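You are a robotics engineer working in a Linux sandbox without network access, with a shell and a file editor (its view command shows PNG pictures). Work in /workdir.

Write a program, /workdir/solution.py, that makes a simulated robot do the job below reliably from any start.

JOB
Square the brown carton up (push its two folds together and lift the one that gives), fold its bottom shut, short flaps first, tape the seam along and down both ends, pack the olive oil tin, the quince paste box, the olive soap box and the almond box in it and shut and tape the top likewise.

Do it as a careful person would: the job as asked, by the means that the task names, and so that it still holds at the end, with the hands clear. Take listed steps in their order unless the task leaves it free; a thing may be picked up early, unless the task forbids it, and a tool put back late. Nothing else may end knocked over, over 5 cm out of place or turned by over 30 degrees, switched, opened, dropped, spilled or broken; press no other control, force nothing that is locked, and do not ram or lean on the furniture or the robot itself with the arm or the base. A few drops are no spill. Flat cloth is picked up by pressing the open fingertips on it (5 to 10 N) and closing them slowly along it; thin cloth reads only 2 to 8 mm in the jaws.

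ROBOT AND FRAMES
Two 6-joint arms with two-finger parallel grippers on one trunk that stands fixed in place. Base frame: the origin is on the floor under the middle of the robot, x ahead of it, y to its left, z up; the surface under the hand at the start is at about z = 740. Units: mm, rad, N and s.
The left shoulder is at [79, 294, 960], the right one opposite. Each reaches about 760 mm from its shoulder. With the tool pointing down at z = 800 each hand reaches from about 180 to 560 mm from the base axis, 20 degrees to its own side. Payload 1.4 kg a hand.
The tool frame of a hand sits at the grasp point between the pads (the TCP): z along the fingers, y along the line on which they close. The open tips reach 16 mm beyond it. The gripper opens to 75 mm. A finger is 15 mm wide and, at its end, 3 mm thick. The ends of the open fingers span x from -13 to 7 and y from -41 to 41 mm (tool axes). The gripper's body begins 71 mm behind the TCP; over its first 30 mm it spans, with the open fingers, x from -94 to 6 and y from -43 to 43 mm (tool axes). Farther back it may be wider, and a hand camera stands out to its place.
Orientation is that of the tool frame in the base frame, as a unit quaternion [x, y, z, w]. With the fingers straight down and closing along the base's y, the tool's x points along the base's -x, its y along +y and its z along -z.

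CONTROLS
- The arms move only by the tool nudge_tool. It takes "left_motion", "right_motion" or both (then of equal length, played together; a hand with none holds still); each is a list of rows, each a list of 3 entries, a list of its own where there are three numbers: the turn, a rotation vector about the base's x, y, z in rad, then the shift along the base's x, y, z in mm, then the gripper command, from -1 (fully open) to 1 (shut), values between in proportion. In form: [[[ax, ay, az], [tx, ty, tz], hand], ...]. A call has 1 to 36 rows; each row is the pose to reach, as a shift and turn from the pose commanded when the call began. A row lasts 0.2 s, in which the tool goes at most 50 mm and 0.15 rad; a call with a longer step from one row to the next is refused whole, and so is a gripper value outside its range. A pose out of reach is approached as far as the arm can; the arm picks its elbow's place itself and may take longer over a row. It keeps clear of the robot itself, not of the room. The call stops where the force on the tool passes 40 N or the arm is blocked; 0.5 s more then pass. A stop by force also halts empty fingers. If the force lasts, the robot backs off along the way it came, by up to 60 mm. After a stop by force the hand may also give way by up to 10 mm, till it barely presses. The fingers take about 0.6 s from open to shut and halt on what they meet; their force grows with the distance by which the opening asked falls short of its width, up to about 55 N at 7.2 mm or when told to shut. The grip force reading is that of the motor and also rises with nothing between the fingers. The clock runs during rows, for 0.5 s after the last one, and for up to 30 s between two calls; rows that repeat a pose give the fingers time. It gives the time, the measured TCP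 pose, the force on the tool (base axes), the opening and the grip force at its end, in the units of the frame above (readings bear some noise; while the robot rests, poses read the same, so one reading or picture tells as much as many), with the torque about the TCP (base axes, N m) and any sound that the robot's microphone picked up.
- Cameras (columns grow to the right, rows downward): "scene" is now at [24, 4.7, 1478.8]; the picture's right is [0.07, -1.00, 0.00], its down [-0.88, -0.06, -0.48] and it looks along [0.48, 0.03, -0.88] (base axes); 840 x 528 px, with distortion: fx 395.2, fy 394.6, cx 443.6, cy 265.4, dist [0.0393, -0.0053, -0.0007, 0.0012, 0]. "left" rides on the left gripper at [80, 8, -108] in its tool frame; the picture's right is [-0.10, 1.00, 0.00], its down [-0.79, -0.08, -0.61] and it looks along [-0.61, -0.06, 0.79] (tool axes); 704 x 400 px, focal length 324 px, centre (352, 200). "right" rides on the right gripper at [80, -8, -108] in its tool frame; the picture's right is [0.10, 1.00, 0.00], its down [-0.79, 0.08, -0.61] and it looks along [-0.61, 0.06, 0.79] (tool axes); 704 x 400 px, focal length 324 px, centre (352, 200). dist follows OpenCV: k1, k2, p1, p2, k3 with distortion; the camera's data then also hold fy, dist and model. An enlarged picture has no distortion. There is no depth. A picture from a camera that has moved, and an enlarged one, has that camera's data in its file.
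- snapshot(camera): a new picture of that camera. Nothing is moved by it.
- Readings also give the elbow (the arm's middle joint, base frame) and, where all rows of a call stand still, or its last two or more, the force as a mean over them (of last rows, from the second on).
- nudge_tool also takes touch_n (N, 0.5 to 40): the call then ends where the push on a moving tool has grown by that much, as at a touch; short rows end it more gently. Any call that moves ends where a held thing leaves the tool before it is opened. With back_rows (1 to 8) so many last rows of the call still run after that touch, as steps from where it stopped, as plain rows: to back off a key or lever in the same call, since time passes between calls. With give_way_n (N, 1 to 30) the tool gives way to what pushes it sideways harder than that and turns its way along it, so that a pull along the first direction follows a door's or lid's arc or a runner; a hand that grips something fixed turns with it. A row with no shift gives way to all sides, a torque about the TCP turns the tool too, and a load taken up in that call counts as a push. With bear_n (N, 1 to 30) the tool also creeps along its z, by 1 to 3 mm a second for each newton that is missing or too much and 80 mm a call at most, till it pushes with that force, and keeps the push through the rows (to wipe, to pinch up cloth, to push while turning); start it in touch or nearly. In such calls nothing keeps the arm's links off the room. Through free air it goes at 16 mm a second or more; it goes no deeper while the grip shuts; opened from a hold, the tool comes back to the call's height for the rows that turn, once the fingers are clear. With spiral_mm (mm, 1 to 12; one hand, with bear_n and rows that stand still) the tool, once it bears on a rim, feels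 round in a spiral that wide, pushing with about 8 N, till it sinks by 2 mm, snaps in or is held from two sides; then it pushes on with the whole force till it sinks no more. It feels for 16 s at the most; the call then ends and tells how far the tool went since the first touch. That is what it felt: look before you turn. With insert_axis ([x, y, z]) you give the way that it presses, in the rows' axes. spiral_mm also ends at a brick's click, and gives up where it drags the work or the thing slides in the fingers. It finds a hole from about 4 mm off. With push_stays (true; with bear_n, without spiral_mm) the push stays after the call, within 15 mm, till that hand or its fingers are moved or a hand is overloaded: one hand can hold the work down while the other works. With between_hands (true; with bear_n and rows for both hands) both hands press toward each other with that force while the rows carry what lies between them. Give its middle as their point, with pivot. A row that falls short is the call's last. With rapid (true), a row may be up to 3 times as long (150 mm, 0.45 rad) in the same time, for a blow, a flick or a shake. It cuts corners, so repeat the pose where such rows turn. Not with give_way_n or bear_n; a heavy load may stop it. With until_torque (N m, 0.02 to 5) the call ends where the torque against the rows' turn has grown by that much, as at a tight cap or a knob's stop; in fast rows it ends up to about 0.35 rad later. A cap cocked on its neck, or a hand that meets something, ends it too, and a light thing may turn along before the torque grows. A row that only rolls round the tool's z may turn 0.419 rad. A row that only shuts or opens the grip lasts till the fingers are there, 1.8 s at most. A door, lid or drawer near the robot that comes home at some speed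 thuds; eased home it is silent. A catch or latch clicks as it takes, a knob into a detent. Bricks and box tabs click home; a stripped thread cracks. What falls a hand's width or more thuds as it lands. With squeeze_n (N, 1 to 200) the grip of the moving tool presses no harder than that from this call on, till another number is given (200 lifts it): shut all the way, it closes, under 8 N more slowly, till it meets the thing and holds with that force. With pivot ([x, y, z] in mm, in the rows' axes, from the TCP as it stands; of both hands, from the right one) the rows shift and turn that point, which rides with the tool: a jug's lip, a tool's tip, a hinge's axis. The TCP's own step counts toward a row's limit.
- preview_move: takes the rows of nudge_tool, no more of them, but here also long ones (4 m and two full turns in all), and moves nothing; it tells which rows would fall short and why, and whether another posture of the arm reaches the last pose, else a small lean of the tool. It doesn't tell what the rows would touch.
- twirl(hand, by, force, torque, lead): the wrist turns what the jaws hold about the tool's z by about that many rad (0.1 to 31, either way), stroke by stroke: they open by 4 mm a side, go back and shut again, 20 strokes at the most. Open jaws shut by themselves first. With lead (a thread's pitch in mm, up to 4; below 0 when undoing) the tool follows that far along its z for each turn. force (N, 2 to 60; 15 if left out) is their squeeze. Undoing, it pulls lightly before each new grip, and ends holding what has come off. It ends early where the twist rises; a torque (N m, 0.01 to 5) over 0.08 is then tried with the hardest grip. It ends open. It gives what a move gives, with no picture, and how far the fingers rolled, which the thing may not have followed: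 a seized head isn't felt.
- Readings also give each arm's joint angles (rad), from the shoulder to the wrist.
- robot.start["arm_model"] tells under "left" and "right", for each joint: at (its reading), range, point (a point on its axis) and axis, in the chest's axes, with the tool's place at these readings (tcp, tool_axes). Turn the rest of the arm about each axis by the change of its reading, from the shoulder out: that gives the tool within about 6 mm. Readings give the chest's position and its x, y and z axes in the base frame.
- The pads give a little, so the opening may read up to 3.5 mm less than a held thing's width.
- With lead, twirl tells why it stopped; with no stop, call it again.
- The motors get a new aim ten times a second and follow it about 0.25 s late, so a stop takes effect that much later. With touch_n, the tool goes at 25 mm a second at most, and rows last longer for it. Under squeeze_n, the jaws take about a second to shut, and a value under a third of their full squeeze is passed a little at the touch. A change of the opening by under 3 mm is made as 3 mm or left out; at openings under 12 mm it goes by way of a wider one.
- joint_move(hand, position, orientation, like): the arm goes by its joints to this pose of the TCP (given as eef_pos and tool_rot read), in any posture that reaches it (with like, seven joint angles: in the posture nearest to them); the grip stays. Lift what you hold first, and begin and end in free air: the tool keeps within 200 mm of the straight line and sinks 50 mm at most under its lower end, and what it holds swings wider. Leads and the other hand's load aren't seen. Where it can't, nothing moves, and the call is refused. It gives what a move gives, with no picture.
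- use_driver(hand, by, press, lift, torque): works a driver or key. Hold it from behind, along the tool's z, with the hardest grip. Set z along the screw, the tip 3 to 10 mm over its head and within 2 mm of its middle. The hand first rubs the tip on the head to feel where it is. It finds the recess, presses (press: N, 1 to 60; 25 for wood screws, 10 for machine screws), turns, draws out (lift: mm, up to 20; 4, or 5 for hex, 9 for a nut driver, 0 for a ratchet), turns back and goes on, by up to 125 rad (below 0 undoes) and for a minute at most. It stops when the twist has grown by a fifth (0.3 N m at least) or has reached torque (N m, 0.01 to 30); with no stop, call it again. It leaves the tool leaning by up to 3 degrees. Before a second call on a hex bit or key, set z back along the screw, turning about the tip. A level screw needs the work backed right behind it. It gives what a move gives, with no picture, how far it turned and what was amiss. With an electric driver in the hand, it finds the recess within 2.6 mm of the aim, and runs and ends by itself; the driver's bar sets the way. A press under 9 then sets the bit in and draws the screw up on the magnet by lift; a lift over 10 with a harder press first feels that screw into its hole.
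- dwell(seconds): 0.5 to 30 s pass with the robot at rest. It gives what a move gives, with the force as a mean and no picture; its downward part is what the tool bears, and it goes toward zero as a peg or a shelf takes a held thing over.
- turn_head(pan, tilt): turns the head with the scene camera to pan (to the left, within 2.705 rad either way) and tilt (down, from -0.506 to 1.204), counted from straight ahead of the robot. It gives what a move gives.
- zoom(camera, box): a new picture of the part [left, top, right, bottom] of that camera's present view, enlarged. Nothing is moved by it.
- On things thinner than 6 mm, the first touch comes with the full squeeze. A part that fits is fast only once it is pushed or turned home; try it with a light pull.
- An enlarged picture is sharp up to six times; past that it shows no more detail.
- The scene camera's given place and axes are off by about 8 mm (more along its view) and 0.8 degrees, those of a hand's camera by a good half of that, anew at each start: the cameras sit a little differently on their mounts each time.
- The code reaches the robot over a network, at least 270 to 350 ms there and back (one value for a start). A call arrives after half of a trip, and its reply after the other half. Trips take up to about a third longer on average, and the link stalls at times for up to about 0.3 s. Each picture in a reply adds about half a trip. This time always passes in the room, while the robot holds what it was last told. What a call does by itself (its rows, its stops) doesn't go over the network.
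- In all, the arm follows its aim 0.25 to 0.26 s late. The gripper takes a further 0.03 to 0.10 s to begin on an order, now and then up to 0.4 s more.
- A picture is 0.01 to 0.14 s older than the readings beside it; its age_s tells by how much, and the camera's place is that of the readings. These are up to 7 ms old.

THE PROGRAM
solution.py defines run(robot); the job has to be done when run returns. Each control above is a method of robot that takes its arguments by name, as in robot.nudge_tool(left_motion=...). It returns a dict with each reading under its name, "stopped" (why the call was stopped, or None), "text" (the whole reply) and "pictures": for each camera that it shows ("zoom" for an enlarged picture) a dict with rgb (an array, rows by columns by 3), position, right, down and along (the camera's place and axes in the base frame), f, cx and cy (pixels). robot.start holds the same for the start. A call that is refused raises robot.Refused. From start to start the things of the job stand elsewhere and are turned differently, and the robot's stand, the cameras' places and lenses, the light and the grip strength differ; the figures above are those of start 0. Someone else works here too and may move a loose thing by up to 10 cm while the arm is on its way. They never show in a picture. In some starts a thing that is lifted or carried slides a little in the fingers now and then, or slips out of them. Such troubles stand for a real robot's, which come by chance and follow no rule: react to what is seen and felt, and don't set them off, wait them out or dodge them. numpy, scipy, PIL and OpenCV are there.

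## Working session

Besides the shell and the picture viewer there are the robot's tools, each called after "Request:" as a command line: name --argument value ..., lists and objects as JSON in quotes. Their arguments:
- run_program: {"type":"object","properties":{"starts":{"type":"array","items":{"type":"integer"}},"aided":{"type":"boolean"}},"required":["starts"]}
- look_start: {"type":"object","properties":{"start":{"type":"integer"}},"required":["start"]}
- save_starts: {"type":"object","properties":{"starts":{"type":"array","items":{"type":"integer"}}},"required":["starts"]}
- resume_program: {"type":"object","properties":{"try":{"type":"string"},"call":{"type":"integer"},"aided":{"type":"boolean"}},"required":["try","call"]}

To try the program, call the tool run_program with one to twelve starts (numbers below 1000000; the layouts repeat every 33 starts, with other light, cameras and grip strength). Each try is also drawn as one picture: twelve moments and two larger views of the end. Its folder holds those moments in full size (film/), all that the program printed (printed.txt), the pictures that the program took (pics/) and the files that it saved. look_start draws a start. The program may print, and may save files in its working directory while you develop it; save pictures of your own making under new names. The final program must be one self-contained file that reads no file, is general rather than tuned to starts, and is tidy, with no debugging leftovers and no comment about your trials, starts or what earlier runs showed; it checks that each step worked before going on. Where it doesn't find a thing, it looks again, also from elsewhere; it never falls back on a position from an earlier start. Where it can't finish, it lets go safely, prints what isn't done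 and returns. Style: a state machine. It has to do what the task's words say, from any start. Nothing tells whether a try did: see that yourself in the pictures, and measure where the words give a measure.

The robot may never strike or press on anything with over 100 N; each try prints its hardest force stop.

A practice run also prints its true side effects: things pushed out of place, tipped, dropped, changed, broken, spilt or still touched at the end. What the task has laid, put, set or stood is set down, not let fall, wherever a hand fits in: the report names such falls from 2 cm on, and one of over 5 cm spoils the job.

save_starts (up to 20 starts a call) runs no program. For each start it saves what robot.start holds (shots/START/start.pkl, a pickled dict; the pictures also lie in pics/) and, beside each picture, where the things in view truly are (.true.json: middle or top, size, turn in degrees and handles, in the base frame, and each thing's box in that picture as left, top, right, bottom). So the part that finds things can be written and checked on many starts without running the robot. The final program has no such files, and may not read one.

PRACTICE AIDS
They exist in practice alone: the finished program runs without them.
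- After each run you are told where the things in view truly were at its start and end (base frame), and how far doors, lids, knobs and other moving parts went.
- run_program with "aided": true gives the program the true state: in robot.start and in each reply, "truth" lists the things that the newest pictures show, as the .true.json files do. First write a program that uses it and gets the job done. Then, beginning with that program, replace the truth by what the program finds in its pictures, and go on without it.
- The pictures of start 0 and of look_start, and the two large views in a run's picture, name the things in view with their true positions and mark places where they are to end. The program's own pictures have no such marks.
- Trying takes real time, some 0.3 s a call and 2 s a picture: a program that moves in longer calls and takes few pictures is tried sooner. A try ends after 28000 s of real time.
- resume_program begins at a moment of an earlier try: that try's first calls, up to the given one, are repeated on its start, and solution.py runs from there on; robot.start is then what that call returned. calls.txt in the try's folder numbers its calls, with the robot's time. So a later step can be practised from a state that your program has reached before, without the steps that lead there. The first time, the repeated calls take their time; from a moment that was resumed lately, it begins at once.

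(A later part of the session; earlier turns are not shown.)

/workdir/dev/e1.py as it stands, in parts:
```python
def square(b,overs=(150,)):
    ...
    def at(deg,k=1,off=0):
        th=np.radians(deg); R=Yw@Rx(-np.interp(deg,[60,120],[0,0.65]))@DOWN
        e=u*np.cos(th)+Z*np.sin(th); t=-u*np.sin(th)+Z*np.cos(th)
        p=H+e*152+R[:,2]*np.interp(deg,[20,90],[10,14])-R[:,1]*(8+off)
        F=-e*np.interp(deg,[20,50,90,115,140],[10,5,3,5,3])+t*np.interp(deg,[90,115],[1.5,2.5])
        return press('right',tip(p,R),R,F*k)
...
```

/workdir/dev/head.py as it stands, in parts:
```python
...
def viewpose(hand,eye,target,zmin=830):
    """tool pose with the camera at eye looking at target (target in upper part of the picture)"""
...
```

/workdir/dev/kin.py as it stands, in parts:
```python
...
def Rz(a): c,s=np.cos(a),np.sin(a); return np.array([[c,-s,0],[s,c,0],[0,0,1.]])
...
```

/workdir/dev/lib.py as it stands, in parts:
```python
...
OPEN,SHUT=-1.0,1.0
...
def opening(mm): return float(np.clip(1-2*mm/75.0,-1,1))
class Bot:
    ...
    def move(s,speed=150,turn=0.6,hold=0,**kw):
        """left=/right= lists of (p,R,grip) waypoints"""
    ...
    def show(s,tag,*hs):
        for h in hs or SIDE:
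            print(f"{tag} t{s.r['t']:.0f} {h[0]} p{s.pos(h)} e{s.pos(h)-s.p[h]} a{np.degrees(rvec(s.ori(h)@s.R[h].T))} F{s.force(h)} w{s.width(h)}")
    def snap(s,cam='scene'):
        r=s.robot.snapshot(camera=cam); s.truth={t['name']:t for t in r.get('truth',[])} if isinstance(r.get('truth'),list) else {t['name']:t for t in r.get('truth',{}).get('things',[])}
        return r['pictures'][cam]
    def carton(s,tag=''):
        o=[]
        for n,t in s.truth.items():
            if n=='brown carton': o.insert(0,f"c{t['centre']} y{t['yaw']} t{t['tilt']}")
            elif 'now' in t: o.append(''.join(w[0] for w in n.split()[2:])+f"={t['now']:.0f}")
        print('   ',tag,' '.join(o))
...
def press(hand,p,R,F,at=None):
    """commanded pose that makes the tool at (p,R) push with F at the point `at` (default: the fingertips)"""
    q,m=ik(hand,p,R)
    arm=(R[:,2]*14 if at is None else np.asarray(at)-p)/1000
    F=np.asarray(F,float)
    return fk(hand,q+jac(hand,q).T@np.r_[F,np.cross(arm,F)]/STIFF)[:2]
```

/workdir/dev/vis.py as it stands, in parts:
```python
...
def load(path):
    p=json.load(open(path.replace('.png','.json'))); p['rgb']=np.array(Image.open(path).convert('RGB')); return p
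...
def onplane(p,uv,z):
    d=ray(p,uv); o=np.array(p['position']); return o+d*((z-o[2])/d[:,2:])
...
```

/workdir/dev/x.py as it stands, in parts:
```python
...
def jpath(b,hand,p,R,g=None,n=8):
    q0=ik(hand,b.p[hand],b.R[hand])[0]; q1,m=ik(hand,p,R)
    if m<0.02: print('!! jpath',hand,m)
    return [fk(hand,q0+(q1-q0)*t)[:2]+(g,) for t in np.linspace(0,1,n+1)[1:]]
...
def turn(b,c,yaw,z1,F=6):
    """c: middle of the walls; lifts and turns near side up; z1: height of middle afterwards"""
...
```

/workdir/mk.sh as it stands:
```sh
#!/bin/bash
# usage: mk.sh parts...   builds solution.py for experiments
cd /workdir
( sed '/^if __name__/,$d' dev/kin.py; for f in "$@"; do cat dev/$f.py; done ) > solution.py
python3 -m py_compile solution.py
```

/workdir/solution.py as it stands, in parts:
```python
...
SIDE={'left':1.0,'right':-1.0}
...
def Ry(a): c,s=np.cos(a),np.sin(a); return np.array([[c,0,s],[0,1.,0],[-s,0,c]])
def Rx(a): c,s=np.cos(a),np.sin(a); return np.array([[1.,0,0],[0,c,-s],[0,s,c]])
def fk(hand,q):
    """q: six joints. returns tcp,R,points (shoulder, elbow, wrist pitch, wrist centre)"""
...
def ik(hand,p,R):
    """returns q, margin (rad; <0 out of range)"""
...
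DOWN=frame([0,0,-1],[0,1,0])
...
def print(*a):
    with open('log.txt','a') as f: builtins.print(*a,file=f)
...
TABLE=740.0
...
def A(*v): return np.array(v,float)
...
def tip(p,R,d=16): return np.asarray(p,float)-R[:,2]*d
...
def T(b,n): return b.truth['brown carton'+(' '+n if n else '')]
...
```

View /workdir/m.png

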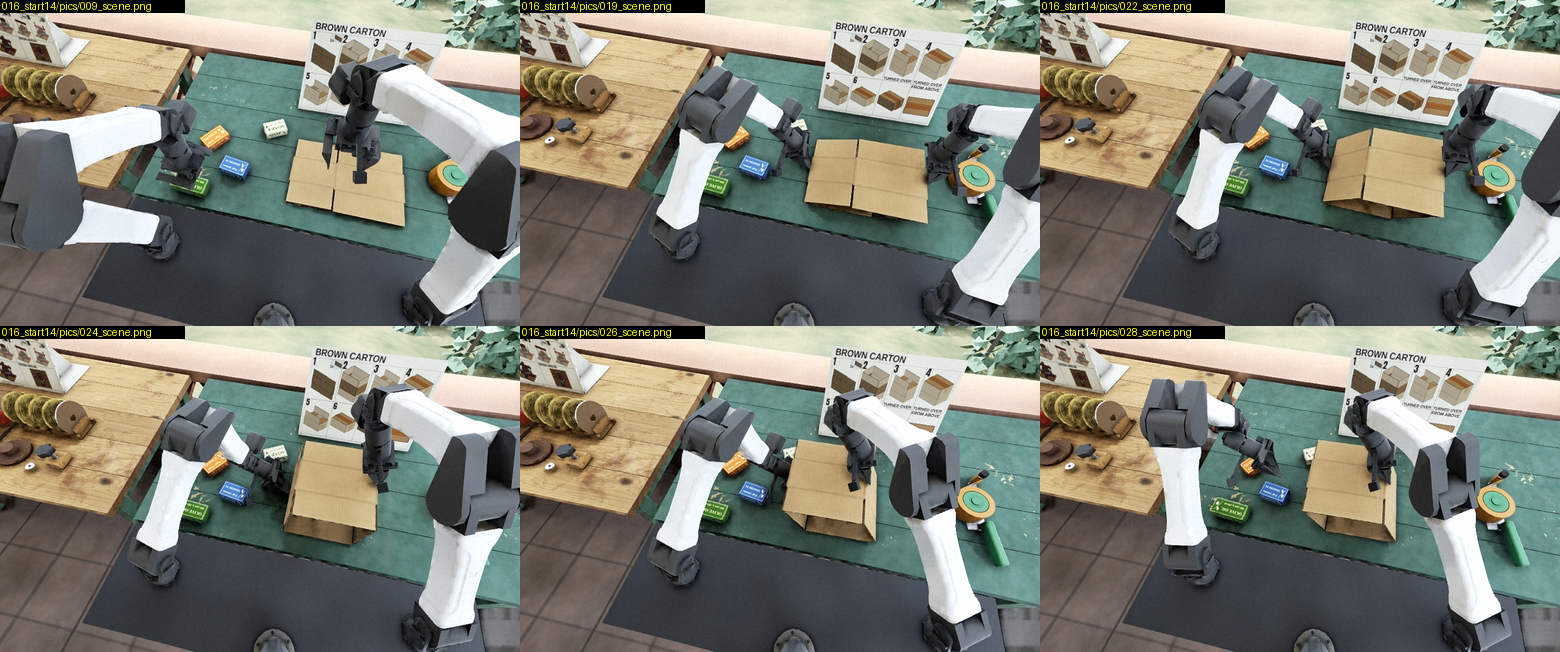

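```bash
cd /workdir; python3 - <<'EOF'
s=open('dev/e1.py').read()
s=s.replace("R=Yw@Rx(-np.interp(deg,[60,120],[0,0.65]))@DOWN","R=Yw@Rx(-np.interp(deg,[60,120],[0,0.5]))@Ry(-np.interp(deg,[30,100],[0,0.55]))@DOWN")
s=s.replace("p=H+e*152+R[:,2]*np.interp(deg,[20,90],[10,14])-R[:,1]*(8+off)","p=H+e*152+R[:,2]*np.interp(deg,[20,90],[10,16])-R[:,1]*(8+off)")
s+='''    c=A(*T(b,'')['centre']); c[2]=TABLE+77
'''
open('dev/e1.py','w').write(s)
EOF
./mk.sh head lib x e1; python3 - <<'EOF'
import sys; sys.path.insert(0,'/workdir')
from solution import *
import builtins
for x,y in [(400,-75),(450,-60),(480,-60)]:
  H=A(x,y-110,744);u=-Y
  o=[]
  for deg in range(20,160,10):
    th=np.radians(deg); R=Rx(-np.interp(deg,[60,120],[0,0.5]))@Ry(-np.interp(deg,[30,100],[0,0.55]))@DOWN
    e=u*np.cos(th)+Z*np.sin(th)
    p=H+e*152+R[:,2]*np.interp(deg,[20,90],[10,16])-R[:,1]*8
    o.append(round(float(ik('right',tip(p,R),R)[1]),2))
  builtins.print(o)
EOF
```

```text
[0.76, 0.69, 0.73, 0.77, 0.81, 0.85, 0.88, 0.9, 0.93, 0.84, 0.74, 0.72, 0.72, 0.73]
[0.64, 0.57, 0.62, 0.68, 0.74, 0.78, 0.82, 0.85, 0.89, 0.79, 0.68, 0.65, 0.64, 0.64]
[0.54, 0.47, 0.54, 0.61, 0.68, 0.73, 0.78, 0.82, 0.86, 0.76, 0.66, 0.62, 0.6, 0.6]
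```

Request:
run_program --starts '[14]' --aided true

```text
start 14: the program ran to its end; ended at 57 s after 27 calls; force stops 0; side effects: none; picture: runs/017_start14/film.png
truly, at the start (base frame, mm): brown carton middle [400.0, -75.0, 742.0], turned -90.0 degrees; olive oil tin middle [264.0, 101.0, 759.0], turned 86.0 degrees; brown carton inside top [355.0, -75.0, 818.0], turned -90.0 degrees; quince paste box middle [455.0, 331.0, 756.0], turned -35.0 degrees; olive soap box middle [545.0, 126.0, 755.0], turned 119.0 degrees; almond box middle [352.0, 225.0, 759.0], turned -99.0 degrees; brown carton front bottom flap middle [311.0, -75.0, 742.0], turned to 0.0 degrees (shut 90.0, open 0.0); brown carton left bottom flap middle [315.0, -40.0, 748.0], turned to 0.0 degrees (shut 90.0, open 0.0); brown carton left wall middle [400.0, -40.0, 748.0], turned to 2.0 degrees (shut 90.0, open 0.0); brown carton back bottom flap middle [311.0, -225.0, 751.0], turned to 0.0 degrees (shut 90.0, open 0.0); brown carton back wall middle [400.0, -225.0, 751.0], turned to 178.0 degrees (shut 90.0, open 0.0); brown carton left top flap middle [485.0, -40.0, 748.0], turned to 0.0 degrees (shut 90.0, open 0.0); brown carton front top flap middle [489.0, -75.0, 742.0], turned to 0.0 degrees (shut 90.0, open 0.0); brown carton back top flap middle [489.0, -225.0, 751.0], turned to 0.0 degrees (shut 90.0, open 0.0); green tape gun middle [424.0, -486.0, 769.0], turned 10.0 degrees
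truly, at the end (base frame, mm): brown carton middle [398.0, -67.0, 742.0], turned -93.0 degrees; olive oil tin middle [263.0, 351.0, 759.0], turned 86.0 degrees; brown carton inside top [353.0, -65.0, 818.0], turned -93.0 degrees; quince paste box middle [455.0, 331.0, 756.0], turned -35.0 degrees; olive soap box middle [545.0, 126.0, 755.0], turned 119.0 degrees; almond box middle [352.0, 225.0, 759.0], turned -99.0 degrees; brown carton right wall middle [392.0, -184.0, 818.0], turned to 86.2 degrees (shut 90.0, open 0.0); brown carton right top flap middle [477.0, -188.0, 818.0], turned to -0.0 degrees (shut 90.0, open 0.0); brown carton right bottom flap middle [307.0, -180.0, 818.0], turned to -0.0 degrees (shut 90.0, open 0.0); brown carton left wall middle [403.0, 40.0, 819.0], turned to 86.2 degrees (shut 90.0, open 0.0); brown carton left bottom flap middle [318.0, 44.0, 819.0], turned to 0.0 degrees (shut 90.0, open 0.0); brown carton back wall middle [397.0, -77.0, 895.0], turned to 93.8 degrees (shut 90.0, open 0.0); brown carton left top flap middle [488.0, 36.0, 819.0], turned to 0.0 degrees (shut 90.0, open 0.0); brown carton back top flap middle [486.0, -81.0, 895.0], turned to 0.0 degrees (shut 90.0, open 0.0); brown carton back bottom flap middle [309.0, -73.0, 895.0], turned to 0.0 degrees (shut 90.0, open 0.0); green tape gun middle [424.0, -486.0, 769.0], turned 10.0 degrees
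truly, parts that move: brown carton front bottom flap turns from 90 (shut) to 0 (open) degrees: 0 at the start, 0 to 0.2 on the way, 0.2 at the end; brown carton left bottom flap turns from 90 (shut) to 0 (open) degrees: 0 at the start, 0 to 0 on the way, 0 at the end; brown carton left wall turns from 90 (shut) to 0 (open) degrees: 2 at the start, 2 to 135 on the way, 86.2 at the end; brown carton back bottom flap turns from 90 (shut) to 0 (open) degrees: 0 at the start, 0 to 0 on the way, 0 at the end; brown carton back wall turns from 90 (shut) to 0 (open) degrees: 178 at the start, 45 to 178 on the way, 93.8 at the end; brown carton left top flap turns from 90 (shut) to 0 (open) degrees: 0 at the start, 0 to 0 on the way, 0 at the end; brown carton front top flap turns from 90 (shut) to 0 (open) degrees: 0 at the start, 0 to 0.2 on the way, 0.2 at the end; brown carton back top flap turns from 90 (shut) to 0 (open) degrees: 0 at the start, 0 to 0 on the way, 0 at the end
```

```bash
cd /workdir; ./lg 12
```

```text
/workdir/runs/017_start14
50 t39 l p[399.5  47.8 757.2] e[ 0.1 10.3  0.8] a[1.4 0.8 0.8] F[-1.7  5.9  2.2] w0.0
50 t39 r p[ 395.3 -289.1  858.1] e[  2.4 -22.3  -1.1] a[-4.7 -0.2 -0.6] F[ 2.  -6.1  1.7] w0.0
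    90 c[393.0, -70.0, 742.0] y-91.0 t0 lw=79 ltf=0 bw=101 lbf=0 rbf=-0 btf=0 bbf=0 ftf=0 fbf=0
90 t42 l p[402.   54.6 752.7] e[ 3.2  2.  11.1] a[-1.2  0.3 -0. ] F[-0.8  2.   4.1] w0.0
90 t42 r p[ 390.6 -205.4  900.8] e[ -1.2 -24.3  10.7] a[-5.1 -0.5 -1. ] F[-0.6 -3.2  6.5] w0.0
    122 c[399.0, -71.0, 743.0] y-94.0 t1 rw=122 lw=122 lbf=0 rbf=-0 rtf=-0 ltf=0 bw=58 fbf=0 bbf=0 btf=0
122 t45 l p[401.9  54.6 752.8] e[ 3.1  2.  11.2] a[-1.2  0.3 -0. ] F[-0.4  2.1  3.4] w0.0
122 t45 r p[ 389.6 -112.2  866.2] e[ 1.8 -5.4  5.3] a[-0.1 -0.9  0.1] F[-1.4 -4.5  0.4] w0.0
    122 c[398.0, -68.0, 742.0] y-93.0 t0 rw=121 rbf=-0 rtf=-0 bw=59 lw=121 lbf=0 bbf=0 btf=0 fbf=0 ftf=0
    over c[398.0, -67.0, 742.0] y-93.0 t0 rw=135 rbf=-0 rtf=-0 lw=135 bw=45 fbf=0 ftf=0 lbf=0 bbf=0 btf=0
over t51 r p[389.6 -82.2 842.2] e[  0.6 -18.2  30.1] a[-5.  -0.2  1.1] F[-3.4 -5.3 10. ] w0.0
    free c[398.0, -67.0, 742.0] y-93.0 t0 rw=86 rtf=-0 rbf=-0 lw=86 lbf=0 bw=94 ltf=0 btf=0 bbf=0
```

```bash
cd /workdir; cat >> dev/lib.py <<'EOF'
import pickle, glob
class Counted:
    """dev only: counts calls and stores the commanded pose so that a resumed try knows it"""
    def __init__(s,robot): s._r=robot; s.start=robot.start; s.Refused=robot.Refused
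    def __getattr__(s,n): return getattr(s._r,n)
def mark(b,tag):
    print('MARK',tag,'t',b.last_t)
    pickle.dump((b.p,b.R,b.g,getattr(b,'mem',{})),open(f'mark_{b.last_t:.1f}.pkl','wb'))
def restore(b):
    fs=sorted(glob.glob(f"../*/mark_{b.r['t']:.1f}.pkl"))
    if fs: b.p,b.R,b.g,b.mem=pickle.load(open(fs[-1],'rb')); print('restored',fs[-1])
    else: b.mem={}
EOF
python3 - <<'EOF'
s=open('/workdir/dev/lib.py').read()
s=s.replace("r=s.robot.snapshot(camera=cam); s.truth","r=s.robot.snapshot(camera=cam); s.last_t=r.get('t',s.r['t']); s.truth")
s=s.replace("    q,m=ik(hand,p,R)\n    arm=","    q,m=ik(hand,p,R)\n    assert q is not None,(hand,p,R)\n    arm=")
open('/workdir/dev/lib.py','w').write(s)
EOF
cat runs/017_start14/calls.txt | tail -4
cat > dev/e2.py <<'EOF'
def run(robot):
    b=Bot(robot); restore(b); b.snap(); b.carton()
    c=A(*T(b,'')['centre']); c[2]=TABLE+77
    b.move(right=(b.p['right']+[0,-80,60],))
    turn(b,c,np.radians(T(b,'')['yaw']+90),TABLE+126); mark(b,'turned')
EOF
./mk.sh head lib x e2
```

```text
24 50.9 s nudge_tool
25 51.2 s snapshot
26 56.6 s nudge_tool
27 56.9 s snapshot
```

Request:
resume_program --try "017_start14" --call 27 --aided true

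```text
start 14: the program ran to its end; ended at 82 s after 15 calls; force stops 0; side effects: produce carton back top is still touched; picture: runs/018_start14/film.png
truly, at the start (base frame, mm): brown carton middle [400.0, -75.0, 742.0], turned -90.0 degrees; olive oil tin middle [264.0, 101.0, 759.0], turned 86.0 degrees; brown carton inside top [355.0, -75.0, 818.0], turned -90.0 degrees; quince paste box middle [455.0, 331.0, 756.0], turned -35.0 degrees; olive soap box middle [545.0, 126.0, 755.0], turned 119.0 degrees; almond box middle [352.0, 225.0, 759.0], turned -99.0 degrees; brown carton front bottom flap middle [311.0, -75.0, 742.0], turned to 0.0 degrees (shut 90.0, open 0.0); brown carton left bottom flap middle [315.0, -40.0, 748.0], turned to 0.0 degrees (shut 90.0, open 0.0); brown carton left wall middle [400.0, -40.0, 748.0], turned to 2.0 degrees (shut 90.0, open 0.0); brown carton back bottom flap middle [311.0, -225.0, 751.0], turned to 0.0 degrees (shut 90.0, open 0.0); brown carton back wall middle [400.0, -225.0, 751.0], turned to 178.0 degrees (shut 90.0, open 0.0); brown carton left top flap middle [485.0, -40.0, 748.0], turned to 0.0 degrees (shut 90.0, open 0.0); brown carton front top flap middle [489.0, -75.0, 742.0], turned to 0.0 degrees (shut 90.0, open 0.0); brown carton back top flap middle [489.0, -225.0, 751.0], turned to 0.0 degrees (shut 90.0, open 0.0); green tape gun middle [424.0, -486.0, 769.0], turned 10.0 degrees
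truly, at the end (base frame, mm): brown carton middle [376.0, -19.0, 747.0], turned -92.0 degrees; olive oil tin middle [263.0, 351.0, 759.0], turned 86.0 degrees; brown carton inside top [339.0, -18.0, 827.0], turned -92.0 degrees; quince paste box middle [454.0, 303.0, 756.0], turned -38.0 degrees; olive soap box middle [545.0, 126.0, 755.0], turned 119.0 degrees; almond box middle [352.0, 225.0, 759.0], turned -99.0 degrees; brown carton left wall middle [388.0, 93.0, 823.0], turned to 90.1 degrees (shut 90.0, open 0.0); brown carton right wall middle [379.0, -131.0, 823.0], turned to 90.1 degrees (shut 90.0, open 0.0); brown carton back wall middle [391.0, -19.0, 900.0], turned to 89.9 degrees (shut 90.0, open 0.0); brown carton left top flap middle [472.0, 89.0, 815.0], turned to 0.6 degrees (shut 90.0, open 0.0); brown carton back top flap middle [479.0, -22.0, 890.0], turned to 2.4 degrees (shut 90.0, open 0.0); brown carton right top flap middle [464.0, -133.0, 815.0], turned to 0.9 degrees (shut 90.0, open 0.0); brown carton right bottom flap middle [295.0, -128.0, 831.0], turned to -0.0 degrees (shut 90.0, open 0.0); brown carton left bottom flap middle [303.0, 96.0, 831.0], turned to 0.0 degrees (shut 90.0, open 0.0); brown carton back bottom flap middle [302.0, -16.0, 908.0], turned to 0.1 degrees (shut 90.0, open 0.0); brown carton front top flap middle [465.0, -22.0, 742.0], turned to 5.4 degrees (shut 90.0, open 0.0)
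truly, parts that move: brown carton front bottom flap turns from 90 (shut) to 0 (open) degrees: 0 at the start, 0 to 0.2 on the way, 0.2 at the end; brown carton left bottom flap turns from 90 (shut) to 0 (open) degrees: 0 at the start, 0 to 0 on the way, 0 at the end; brown carton left wall turns from 90 (shut) to 0 (open) degrees: 2 at the start, 2 to 135 on the way, 90.1 at the end; brown carton back bottom flap turns from 90 (shut) to 0 (open) degrees: 0 at the start, 0 to 0.1 on the way, 0.1 at the end; brown carton back wall turns from 90 (shut) to 0 (open) degrees: 178 at the start, 45 to 178 on the way, 89.9 at the end; brown carton left top flap turns from 90 (shut) to 0 (open) degrees: 0 at the start, 0 to 0.6 on the way, 0.6 at the end; brown carton front top flap turns from 90 (shut) to 0 (open) degrees: 0 at the start, 0 to 5.4 on the way, 5.4 at the end; brown carton back top flap turns from 90 (shut) to 0 (open) degrees: 0 at the start, 0 to 2.4 on the way, 2.4 at the end
```

```bash
cd /workdir; ./lg 30; ./pm 6 3 520
```

```text
/workdir/runs/018_start14
     c[398.0, -67.0, 742.0] y-93.0 t0 rw=86 rtf=-0 rbf=-0 lw=86 lbf=0 bw=94 ltf=0 btf=0 bbf=0
beside t65 l p[396.2  76.5 825.4] e[-0.9  1.   4.5] a[ 0.7 -0.4 -0.4] F[-1.2  0.9  2.6] w74.8
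beside t65 r p[ 380.8 -210.6  825.6] e[-1.4 -1.9  4.7] a[ 0.2 -1.2 -0.1] F[-1.2 -1.2  3.1] w75.0
     c[398.0, -67.0, 742.0] y-93.0 t0 rw=86 lw=86 rtf=-0 lbf=0 rbf=-0 ltf=0 bw=94 btf=0 bbf=0 ftf=0
clamp t68 l p[393.   63.9 826.6] e[ 7.2 14.   1.7] a[ 1.1 -0.1  1.9] F[-0.4  7.8  1.7] w74.8
clamp t68 r p[ 383.  -197.9  826.7] e[  9.2 -14.2   3.7] a[-0.4 -1.8 -3.6] F[-0.2 -7.8  1.8] w75.0
     c[400.0, -65.0, 742.0] y-92.0 t0 rw=88 lw=88 lbf=0 rtf=-0 rbf=-0 ltf=0 bw=92 bbf=0 btf=0 fbf=0
    mid c[382.0, -37.0, 772.0] y-89.0 t16 rw=62 rtf=-0 rbf=-0 lw=62 bw=118 ltf=0 btf=0 lbf=0 bbf=0 ftf=1
turned t76 l p[406.3  47.7 927.4] e[ 1.5 -0.8  7.7] a[-0.7 -1.4 -0.9] F[-3.5 -0.6  0.9] w74.8
turned t76 r p[ 392.6 -184.7  922.5] e[-2.  -0.4  4.2] a[-0.  -0.9 -0.7] F[-2.1 -0.1 -0.2] w75.0
    turned c[376.0, -19.0, 742.0] y-92.0 t0 bw=105 rw=75 lw=75 rtf=-0 btf=0 ltf=0 rbf=-0 lbf=0 bbf=0 ftf=1
down t79 l p[416.2  44.4 921.1] e[11.3 -4.  40.2] a[-6.7 -4.1 -0.2] F[-0.2  0.4  7.6] w74.6
down t79 r p[ 401.1 -189.2  912.9] e[ 6.7 -4.9 33.7] a[ 3.8 -2.7 -3.1] F[-3.  -6.4 10.2] w74.5
    down c[376.0, -19.0, 746.0] y-92.0 t5 rw=73 lw=73 bw=107 rtf=1 ltf=0 btf=1 rbf=-0 lbf=0 bbf=0 ftf=5
    free c[376.0, -19.0, 747.0] y-92.0 t5 lw=90 rw=90 bw=90 ltf=1 btf=2 rtf=1 rbf=-0 lbf=0 bbf=0 ftf=5
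MARK turned t 81.6
```

View /workdir/m.png

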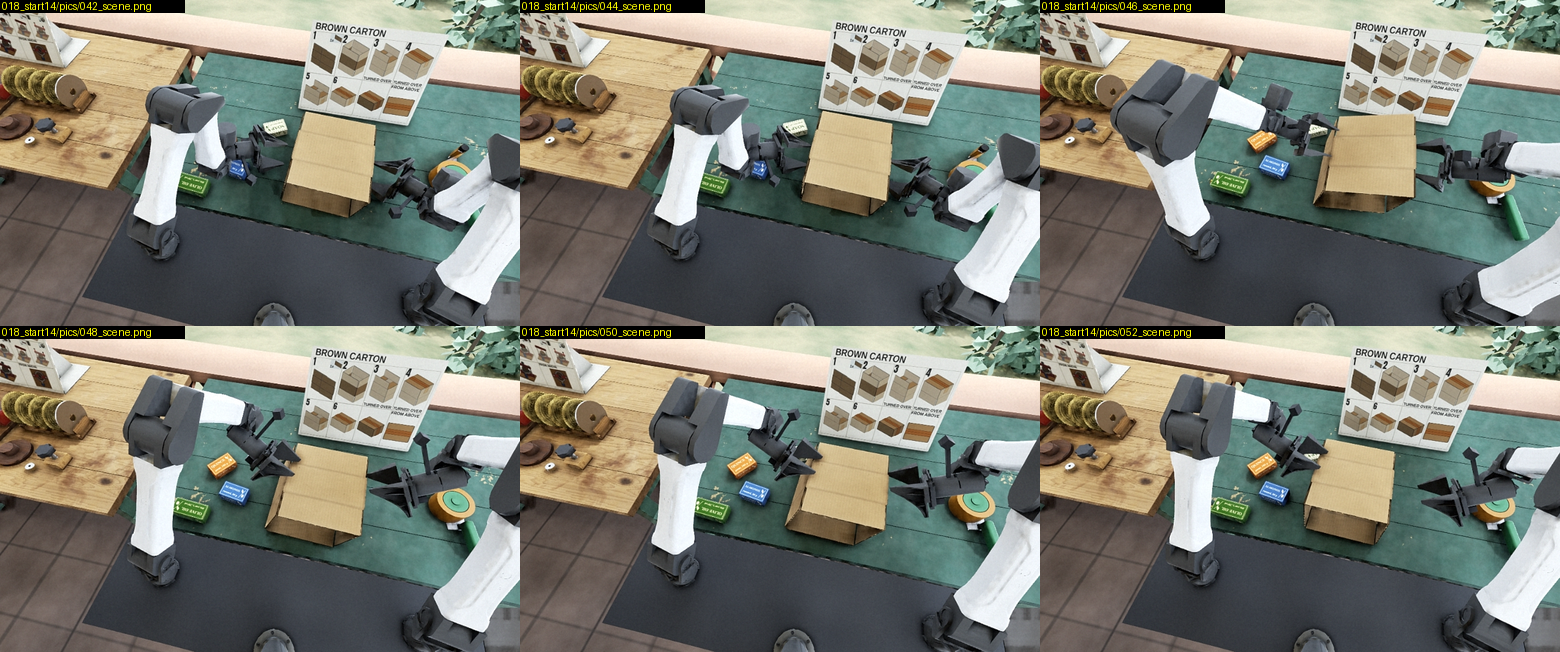

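```bash
cd /workdir; cat > dev/e2.py <<'EOF'
def run(robot):
    b=Bot(robot)
    for eye,tg in [((420,-420,1000),(100,0,850)),((300,-560,960),(120,-100,850))]:
        m,p,R=viewpose('right',eye,tg,830); print(m,p)
        b.move(right=jpath(b,'right',p,R),hold=2); b.snap('right')
EOF
./mk.sh head lib x e2
```

```text
(no output)
```

Request:
run_program --starts '[15]'

```text
start 15: the program ran to its end; ended at 8 s after 4 calls; force stops 0; side effects: none; picture: runs/019_start15/film.png
truly, at the start (base frame, mm): brown carton middle [499.0, -145.0, 742.0], turned -78.0 degrees; olive oil tin middle [472.0, 95.0, 759.0], turned -105.0 degrees; brown carton inside top [456.0, -154.0, 818.0], turned -78.0 degrees; quince paste box middle [337.0, 92.0, 756.0], turned -58.0 degrees; olive soap box middle [465.0, 252.0, 755.0], turned 21.0 degrees; almond box middle [669.0, 17.0, 759.0], turned 164.0 degrees; brown carton front bottom flap middle [412.0, -163.0, 742.0], turned to 0.0 degrees (shut 90.0, open 0.0); brown carton left bottom flap middle [409.0, -128.0, 748.0], turned to 0.0 degrees (shut 90.0, open 0.0); brown carton back bottom flap middle [443.0, -310.0, 751.0], turned to 0.0 degrees (shut 90.0, open 0.0); brown carton left wall middle [492.0, -110.0, 748.0], turned to 2.0 degrees (shut 90.0, open 0.0); brown carton back wall middle [530.0, -291.0, 751.0], turned to 178.0 degrees (shut 90.0, open 0.0); brown carton left top flap middle [575.0, -93.0, 748.0], turned to 0.0 degrees (shut 90.0, open 0.0); brown carton front top flap middle [586.0, -126.0, 742.0], turned to 0.0 degrees (shut 90.0, open 0.0); brown carton back top flap middle [617.0, -273.0, 751.0], turned to 0.0 degrees (shut 90.0, open 0.0); green tape gun middle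 [526.0, -522.0, 769.0], turned 30.0 degrees
truly, at the end (base frame, mm): brown carton middle [499.0, -145.0, 742.0], turned -78.0 degrees; olive oil tin middle [472.0, 95.0, 759.0], turned -105.0 degrees; brown carton inside top [456.0, -154.0, 818.0], turned -78.0 degrees; quince paste box middle [337.0, 92.0, 756.0], turned -58.0 degrees; olive soap box middle [465.0, 252.0, 755.0], turned 21.0 degrees; almond box middle [669.0, 17.0, 759.0], turned 164.0 degrees; brown carton back bottom flap middle [443.0, -310.0, 751.0], turned to 0.0 degrees (shut 90.0, open 0.0); brown carton front bottom flap middle [412.0, -163.0, 742.0], turned to 0.0 degrees (shut 90.0, open 0.0); brown carton left bottom flap middle [409.0, -128.0, 748.0], turned to 0.0 degrees (shut 90.0, open 0.0); brown carton back wall middle [530.0, -291.0, 751.0], turned to 178.0 degrees (shut 90.0, open 0.0); green tape gun middle [526.0, -522.0, 769.0], turned 30.0 degrees; brown carton left wall middle [492.0, -110.0, 748.0], turned to 2.0 degrees (shut 90.0, open 0.0); brown carton left top flap middle [575.0, -93.0, 748.0], turned to 0.0 degrees (shut 90.0, open 0.0); brown carton back top flap middle [617.0, -273.0, 751.0], turned to 0.0 degrees (shut 90.0, open 0.0)
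truly, parts that move: brown carton front bottom flap turns from 90 (shut) to 0 (open) degrees: 0 at the start, 0 to 0 on the way, 0 at the end; brown carton left bottom flap turns from 90 (shut) to 0 (open) degrees: 0 at the start, 0 to 0 on the way, 0 at the end; brown carton back bottom flap turns from 90 (shut) to 0 (open) degrees: 0 at the start, 0 to 0 on the way, 0 at the end; brown carton left wall turns from 90 (shut) to 0 (open) degrees: 2 at the start, 2 to 2 on the way, 2 at the end; brown carton back wall turns from 90 (shut) to 0 (open) degrees: 178 at the start, 178 to 178 on the way, 178 at the end; brown carton left top flap turns from 90 (shut) to 0 (open) degrees: 0 at the start, 0 to 0 on the way, 0 at the end; brown carton front top flap turns from 90 (shut) to 0 (open) degrees: 0 at the start, 0 to 0 on the way, 0 at the end; brown carton back top flap turns from 90 (shut) to 0 (open) degrees: 0 at the start, 0 to 0 on the way, 0 at the end
```

```bash
cd /workdir; ./lg 30; ./pm 2 2 704
```

```text
/workdir/runs/019_start15
-0.33452867105787365 [ 328.4 -325.8  970.8]
!! jpath right -0.33452867105787365
!! reach right -0.33 [ 328.4 -325.8  970.8]
  >> ['right hand out of reach, approached as far as the arm can: r']
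-0.3421941892665401 [ 237.8 -442.4  939.5]
!! jpath right -0.3421941892665401
!! reach right -0.34 [ 237.8 -442.4  939.5]
```

View /workdir/m.png

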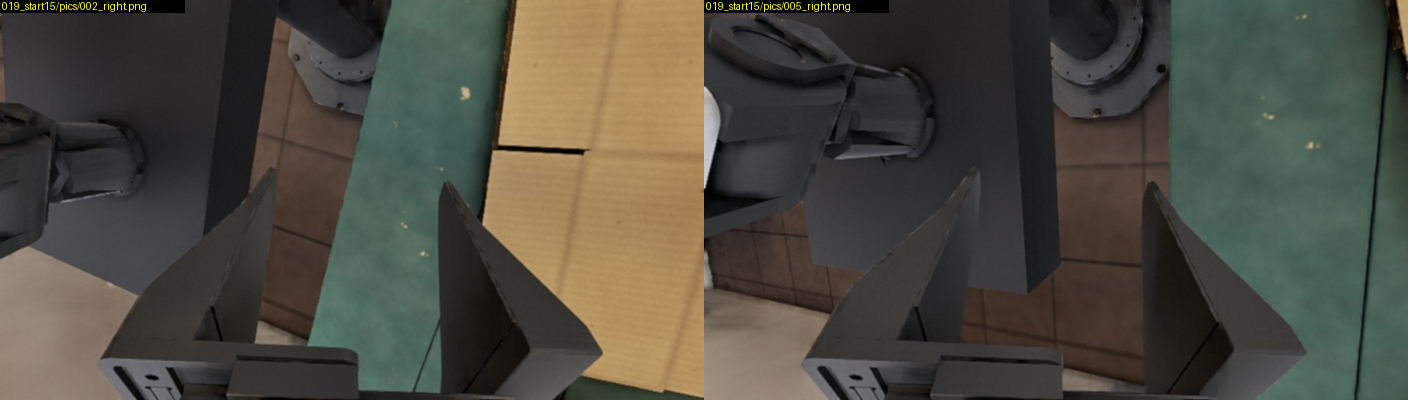

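```bash
cd /workdir; python3 - <<'EOF'
import sys; sys.path.insert(0,'dev')
from vis import *
np.set_printoptions(suppress=True,precision=0)
a=load('runs/019_start15/pics/002_right.png'); b=load('runs/019_start15/pics/005_right.png'); s=load('start0/pics/000_scene.png')
for z in (740,760,780,800,820,840,860,880,900):
    print(z,onplane(a,[(233,0),(205,225)],z)[:,:2].ravel(),onplane(b,[(308,0),(323,292)],z)[:,:2].ravel(),onplane(s,[(172,362),(500,378),(780,398)],z)[:,:2].ravel())
print('bottom')
for z in (680,700,720,740,760,780,800,820): print(z,onplane(b,[(347,0),(356,265)],z)[:,:2].ravel())
EOF
```

```text
740 [  77. -115.   73. -390.] [ 110. -177.   98. -488.] [ 189.  520.  198.  -87.  200. -575.]
760 [  92. -120.   89. -379.] [ 120. -187.  109. -479.] [ 185.  506.  193.  -85.  195. -559.]
780 [ 108. -126.  105. -369.] [ 131. -198.  121. -470.] [ 181.  492.  189.  -83.  191. -544.]
800 [ 123. -131.  120. -359.] [ 142. -209.  132. -461.] [ 176.  478.  184.  -80.  186. -528.]
820 [ 139. -137.  136. -349.] [ 152. -220.  143. -452.] [ 172.  464.  179.  -78.  181. -512.]
840 [ 154. -143.  151. -339.] [ 163. -231.  155. -442.] [ 167.  450.  174.  -75.  176. -496.]
860 [ 169. -148.  167. -329.] [ 173. -241.  166. -433.] [ 163.  436.  170.  -73.  171. -481.]
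880 [ 185. -154.  182. -319.] [ 184. -252.  178. -424.] [ 158.  422.  165.  -70.  167. -465.]
900 [ 200. -160.  198. -309.] [ 195. -263.  189. -415.] [ 154.  408.  160.  -68.  162. -449.]
bottom
680 [ 129. -157.  116. -475.]
700 [ 137. -167.  124. -468.]
720 [ 145. -177.  133. -461.]
740 [ 152. -187.  141. -454.]
760 [ 160. -197.  150. -447.]
780 [ 168. -207.  159. -440.]
800 [ 176. -218.  167. -433.]
820 [ 184. -228.  176. -426.]
```

```bash
cd /workdir; cat > /tmp/t.py <<'EOF'
import sys; sys.path.insert(0,'/workdir')
from solution import *
from builtins import print
def Rp(p): return Ry(-(np.pi/2-np.radians(p)))@DOWN
for cy in (-60,-30,0):
 for cx in (400,450,490):
  for p0 in (10,20,30):
    o=[]
    for h in SIDE:
        y=cy+112*SIDE[h]
        R=Rp(p0); t=A(cx-95,y,815); q,m=ik(h,tip(t,R),R); pts=fk(h,q)[2]
        o+=[round(m,2),pts[2][[0,2]].round(),pts[3][[0,2]].round()]
    print(cx,cy,p0,*o)
for p1 in (100,110,120):
  for cx in (330,370,410,450):
    o=[]
    for cy in (-60,-30,0):
      for h in SIDE:
        R=Rp(p1); t=A(cx,cy+112*SIDE[h],740+124+95+8); o.append(round(float(ik(h,tip(t,R),R)[1]),2))
    print(p1,cx,o)
EOF
python3 /tmp/t.py
```

```text
400 -60 10 0.3 [115. 929.] [133. 890.] -0.62 [ 99. 915.] [133. 890.]
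400 -60 20 0.44 [132. 973.] [149. 919.] -0.05 [113. 959.] [149. 919.]
400 -60 30 0.52 [ 152. 1005.] [169. 944.] 0.05 [133. 993.] [169. 944.]
450 -60 10 0.2 [153. 917.] [183. 890.] -0.49 [133. 908.] [183. 890.]
450 -60 20 0.49 [170. 963.] [199. 919.] 0.07 [150. 952.] [199. 919.]
450 -60 30 0.58 [192. 998.] [219. 944.] 0.17 [173. 988.] [219. 944.]
490 -60 10 0.18 [184. 913.] [223. 890.] -0.33 [166. 906.] [223. 890.]
490 -60 20 0.56 [202. 958.] [239. 919.] 0.19 [184. 949.] [239. 919.]
490 -60 30 0.66 [225. 994.] [259. 944.] 0.29 [208. 986.] [259. 944.]
400 -30 10 0.22 [113. 926.] [133. 890.] -0.26 [104. 919.] [133. 890.]
400 -30 20 0.31 [129. 970.] [149. 919.] 0.07 [120. 963.] [149. 919.]
400 -30 30 0.4 [ 149. 1003.] [169. 944.] 0.16 [140. 997.] [169. 944.]
450 -30 10 0.06 [149. 915.] [183. 890.] -0.28 [139. 910.] [183. 890.]
450 -30 20 0.37 [166. 960.] [199. 919.] 0.16 [156. 954.] [199. 919.]
450 -30 30 0.47 [188. 996.] [219. 944.] 0.26 [178. 991.] [219. 944.]
490 -30 10 0.06 [181. 911.] [223. 890.] -0.2 [171. 908.] [223. 890.]
490 -30 20 0.46 [198. 956.] [239. 919.] 0.27 [189. 951.] [239. 919.]
490 -30 30 0.56 [221. 992.] [259. 944.] 0.37 [212. 988.] [259. 944.]
400 0 10 0.0 [109. 922.] [133. 890.] 0.0 [109. 922.] [133. 890.]
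400 0 20 0.19 [125. 967.] [149. 919.] 0.19 [125. 967.] [149. 919.]
400 0 30 0.28 [ 145. 1000.] [169. 944.] 0.28 [ 145. 1000.] [169. 944.]
450 0 10 -0.1 [145. 913.] [183. 890.] -0.1 [145. 913.] [183. 890.]
450 0 20 0.26 [161. 957.] [199. 919.] 0.26 [161. 957.] [199. 919.]
450 0 30 0.36 [183. 994.] [219. 944.] 0.36 [183. 994.] [219. 944.]
490 0 10 -0.07 [176. 909.] [223. 890.] -0.07 [176. 909.] [223. 890.]
490 0 20 0.36 [194. 953.] [239. 919.] 0.36 [194. 953.] [239. 919.]
490 0 30 0.46 [217. 990.] [259. 944.] 0.46 [217. 990.] [259. 944.]
100 330 [-0.13, -0.0, -0.08, -0.02, -0.04, -0.04]
100 370 [-0.38, -0.09, -0.23, -0.12, -0.16, -0.16]
100 410 [-0.3, -0.26, -0.17, -0.34, -0.06, -0.06]
100 450 [-0.61, -0.22, -0.49, -0.3, -0.39, -0.39]
110 330 [-0.38, -0.18, -0.29, -0.2, -0.24, -0.24]
110 370 [-0.23, -0.33, -0.1, -0.38, -0.49, -0.49]
110 410 [-0.54, -0.15, -0.42, -0.22, -0.32, -0.32]
110 450 [-0.87, -0.5, -0.76, -0.57, -0.66, -0.66]
120 330 [-0.11, -0.37, -0.57, -0.4, -0.46, -0.46]
120 370 [-0.43, -0.02, -0.31, -0.1, -0.19, -0.19]
120 410 [-0.76, -0.37, -0.64, -0.45, -0.54, -0.54]
120 450 [-1.1, -0.73, -0.99, -0.81, -0.89, -0.89]
```

```bash
cd /workdir; cat > /tmp/t.py <<'EOF'
import sys; sys.path.insert(0,'/workdir')
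from solution import *
from builtins import print
def Rp(p): return Ry(-(np.pi/2-np.radians(p)))@DOWN
for z in (815,900,955,985):
  for x in (280,320,360,400,440,480,520):
    o=[]
    for cy in (-60,-30,0):
      ok=[p for p in range(0,120,2) if min(ik(h,tip(A(x,cy+112*SIDE[h],z),Rp(p)),Rp(p))[1] for h in SIDE)>0.08]
      o.append((ok[0],ok[-1]) if ok else None)
    print(z,x,o)
EOF
python3 /tmp/t.py
```

```text
815 280 [(36, 118), (24, 118), (10, 118)]
815 320 [(30, 116), (20, 118), (12, 118)]
815 360 [(20, 110), (16, 112), (14, 114)]
815 400 [(18, 102), (16, 106), (14, 108)]
815 440 [(16, 96), (14, 98), (12, 100)]
815 480 [(14, 88), (12, 90), (10, 94)]
815 520 [(10, 80), (10, 82), (8, 86)]
900 280 [(20, 110), (12, 112), (6, 114)]
900 320 [(18, 104), (12, 106), (4, 108)]
900 360 [(14, 98), (6, 100), (6, 102)]
900 400 [(6, 92), (6, 94), (4, 96)]
900 440 [(6, 86), (4, 88), (4, 92)]
900 480 [(4, 80), (4, 82), (2, 86)]
900 520 [(2, 72), (2, 76), (0, 78)]
955 280 [(10, 96), (6, 98), (0, 100)]
955 320 [(10, 92), (4, 94), (0, 96)]
955 360 [(6, 88), (0, 90), (0, 92)]
955 400 [(0, 84), (0, 86), (0, 88)]
955 440 [(0, 78), (0, 80), (0, 82)]
955 480 [(0, 72), (0, 76), (0, 78)]
955 520 [(0, 66), (0, 70), (0, 72)]
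985 280 [(4, 88), (2, 90), (0, 92)]
985 320 [(4, 86), (0, 88), (0, 88)]
985 360 [(0, 82), (0, 84), (0, 86)]
985 400 [(0, 78), (0, 80), (0, 82)]
985 440 [(0, 74), (0, 76), (0, 78)]
985 480 [(0, 68), (0, 72), (0, 74)]
985 520 [(0, 62), (0, 66), (0, 68)]
```

```bash
cd /workdir; cat >> dev/x.py <<'EOF'
def Rp(p): return Ry(-(np.pi/2-np.radians(p)))@DOWN
def stand(b,c,yaw,cf,sq=3):
    """c: middle of the lying sleeve; cf: middle (x,y) of the standing one"""
    Yw=Rz(yaw); c=A(c[0],c[1],TABLE)
    def near(h,back,up): 
        R=Yw@Rp(22); return tip(c+Yw@A(-92-back,111.5*SIDE[h],68+up),R),R
    b.move(**{h:jpath(b,h,*near(h,50,130),opening(45)) for h in SIDE})
    b.move(**{h:[near(h,55,25),near(h,0,0)] for h in SIDE},speed=100,hold=1); b.show('at'); b.snap(); b.carton('at')
    b.move(**{h:(None,None,SHUT) for h in SIDE},hold=6,squeeze_n=sq); b.show('shut'); b.snap(); b.carton('shut'); print(b.r['left_grip_force'])
    P0=c+Yw@A(120,0,0); P1=A(cf[0]-77,cf[1],TABLE)
    def pose(h,rho,lift,F):
        t=min(rho/52,1); W=Rz(yaw*(1-t)); R=W@Rp(22+min(rho,52))
        g=P0+(P1-P0)*t+W@Ry(np.radians(rho))@A(-212,111.5*SIDE[h],68)+Z*lift
        return press(h,tip(g,R),R,-Z*F)
    b.move(**{h:[pose(h,r,np.interp(r,[0,10,45,52],[5,15,15,5]),0) for r in np.linspace(0,52,8)] for h in SIDE},speed=100,turn=0.4,hold=1); b.show('52'); b.snap(); b.carton('52')
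    b.move(**{h:[pose(h,r,0,2) for r in np.linspace(52,72,4)] for h in SIDE},speed=60,hold=1); b.show('72'); b.snap(); b.carton('72')
    b.move(**{h:[pose(h,r,0,2) for r in np.linspace(72,90,4)] for h in SIDE},speed=60,hold=1); b.show('90'); b.snap(); b.carton('90')
    b.move(**{h:pose(h,90,0,0)+(opening(45),) for h in SIDE},hold=3,squeeze_n=200); b.snap(); b.carton('open')
    b.move(**{h:(b.p[h]+[-25,0,45],) for h in SIDE},speed=80,hold=1); b.snap(); b.carton('free')
EOF
cat > dev/e2.py <<'EOF'
def run(robot):
    b=Bot(robot); restore(b); b.snap(); b.carton()
    c=A(*T(b,'')['centre'])
    b.move(right=(b.p['right']+[0,-60,60],),left=(b.p['left']+[0,0,100],))
    stand(b,c,np.radians(T(b,'')['yaw']+90),(420,-50)); mark(b,'stood')
EOF
./mk.sh head lib x e2
```

```text
(no output)
```

Request:
resume_program --try "017_start14" --call 27 --aided true

```text
start 14: the program ran to its end; ended at 87 s after 17 calls; force stops 0; side effects: none; picture: runs/020_start14/film.png
truly, at the start (base frame, mm): brown carton middle [400.0, -75.0, 742.0], turned -90.0 degrees; olive oil tin middle [264.0, 101.0, 759.0], turned 86.0 degrees; brown carton inside top [355.0, -75.0, 818.0], turned -90.0 degrees; quince paste box middle [455.0, 331.0, 756.0], turned -35.0 degrees; olive soap box middle [545.0, 126.0, 755.0], turned 119.0 degrees; almond box middle [352.0, 225.0, 759.0], turned -99.0 degrees; brown carton front bottom flap middle [311.0, -75.0, 742.0], turned to 0.0 degrees (shut 90.0, open 0.0); brown carton left bottom flap middle [315.0, -40.0, 748.0], turned to 0.0 degrees (shut 90.0, open 0.0); brown carton left wall middle [400.0, -40.0, 748.0], turned to 2.0 degrees (shut 90.0, open 0.0); brown carton back bottom flap middle [311.0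, -225.0, 751.0], turned to 0.0 degrees (shut 90.0, open 0.0); brown carton back wall middle [400.0, -225.0, 751.0], turned to 178.0 degrees (shut 90.0, open 0.0); brown carton left top flap middle [485.0, -40.0, 748.0], turned to 0.0 degrees (shut 90.0, open 0.0); brown carton front top flap middle [489.0, -75.0, 742.0], turned to 0.0 degrees (shut 90.0, open 0.0); brown carton back top flap middle [489.0, -225.0, 751.0], turned to 0.0 degrees (shut 90.0, open 0.0); green tape gun middle [424.0, -486.0, 769.0], turned 10.0 degrees
truly, at the end (base frame, mm): brown carton middle [398.0, -67.0, 742.0], turned -93.0 degrees; olive oil tin middle [263.0, 351.0, 759.0], turned 86.0 degrees; quince paste box middle [455.0, 331.0, 756.0], turned -35.0 degrees; olive soap box middle [545.0, 126.0, 755.0], turned 119.0 degrees; almond box middle [352.0, 225.0, 759.0], turned -99.0 degrees; brown carton back bottom flap middle [309.0, -73.0, 895.0], turned to 0.0 degrees (shut 90.0, open 0.0); brown carton back wall middle [397.0, -77.0, 895.0], turned to 93.8 degrees (shut 90.0, open 0.0); brown carton back top flap middle [486.0, -81.0, 895.0], turned to 0.0 degrees (shut 90.0, open 0.0); brown carton left bottom flap middle [318.0, 44.0, 819.0], turned to 0.0 degrees (shut 90.0, open 0.0); brown carton left wall middle [403.0, 40.0, 819.0], turned to 86.2 degrees (shut 90.0, open 0.0); brown carton right bottom flap middle [307.0, -180.0, 818.0], turned to -0.0 degrees (shut 90.0, open 0.0); brown carton right wall middle [392.0, -184.0, 818.0], turned to 86.2 degrees (shut 90.0, open 0.0); brown carton right top flap middle [477.0, -188.0, 818.0], turned to -0.0 degrees (shut 90.0, open 0.0); brown carton left top flap middle [488.0, 36.0, 819.0], turned to 0.0 degrees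 (shut 90.0, open 0.0); brown carton front bottom flap middle [309.0, -63.0, 742.0], turned to 0.2 degrees (shut 90.0, open 0.0); brown carton front top flap middle [487.0, -71.0, 742.0], turned to 0.2 degrees (shut 90.0, open 0.0)
truly, parts that move: brown carton front bottom flap turns from 90 (shut) to 0 (open) degrees: 0 at the start, 0 to 0.2 on the way, 0.2 at the end; brown carton left bottom flap turns from 90 (shut) to 0 (open) degrees: 0 at the start, 0 to 0 on the way, 0 at the end; brown carton left wall turns from 90 (shut) to 0 (open) degrees: 2 at the start, 2 to 86.2 on the way, 86.2 at the end; brown carton back bottom flap turns from 90 (shut) to 0 (open) degrees: 0 at the start, 0 to 0 on the way, 0 at the end; brown carton back wall turns from 90 (shut) to 0 (open) degrees: 178 at the start, 93.8 to 178 on the way, 93.8 at the end; brown carton left top flap turns from 90 (shut) to 0 (open) degrees: 0 at the start, 0 to 0 on the way, 0 at the end; brown carton front top flap turns from 90 (shut) to 0 (open) degrees: 0 at the start, 0 to 0.2 on the way, 0.2 at the end; brown carton back top flap turns from 90 (shut) to 0 (open) degrees: 0 at the start, 0 to 0 on the way, 0 at the end
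```

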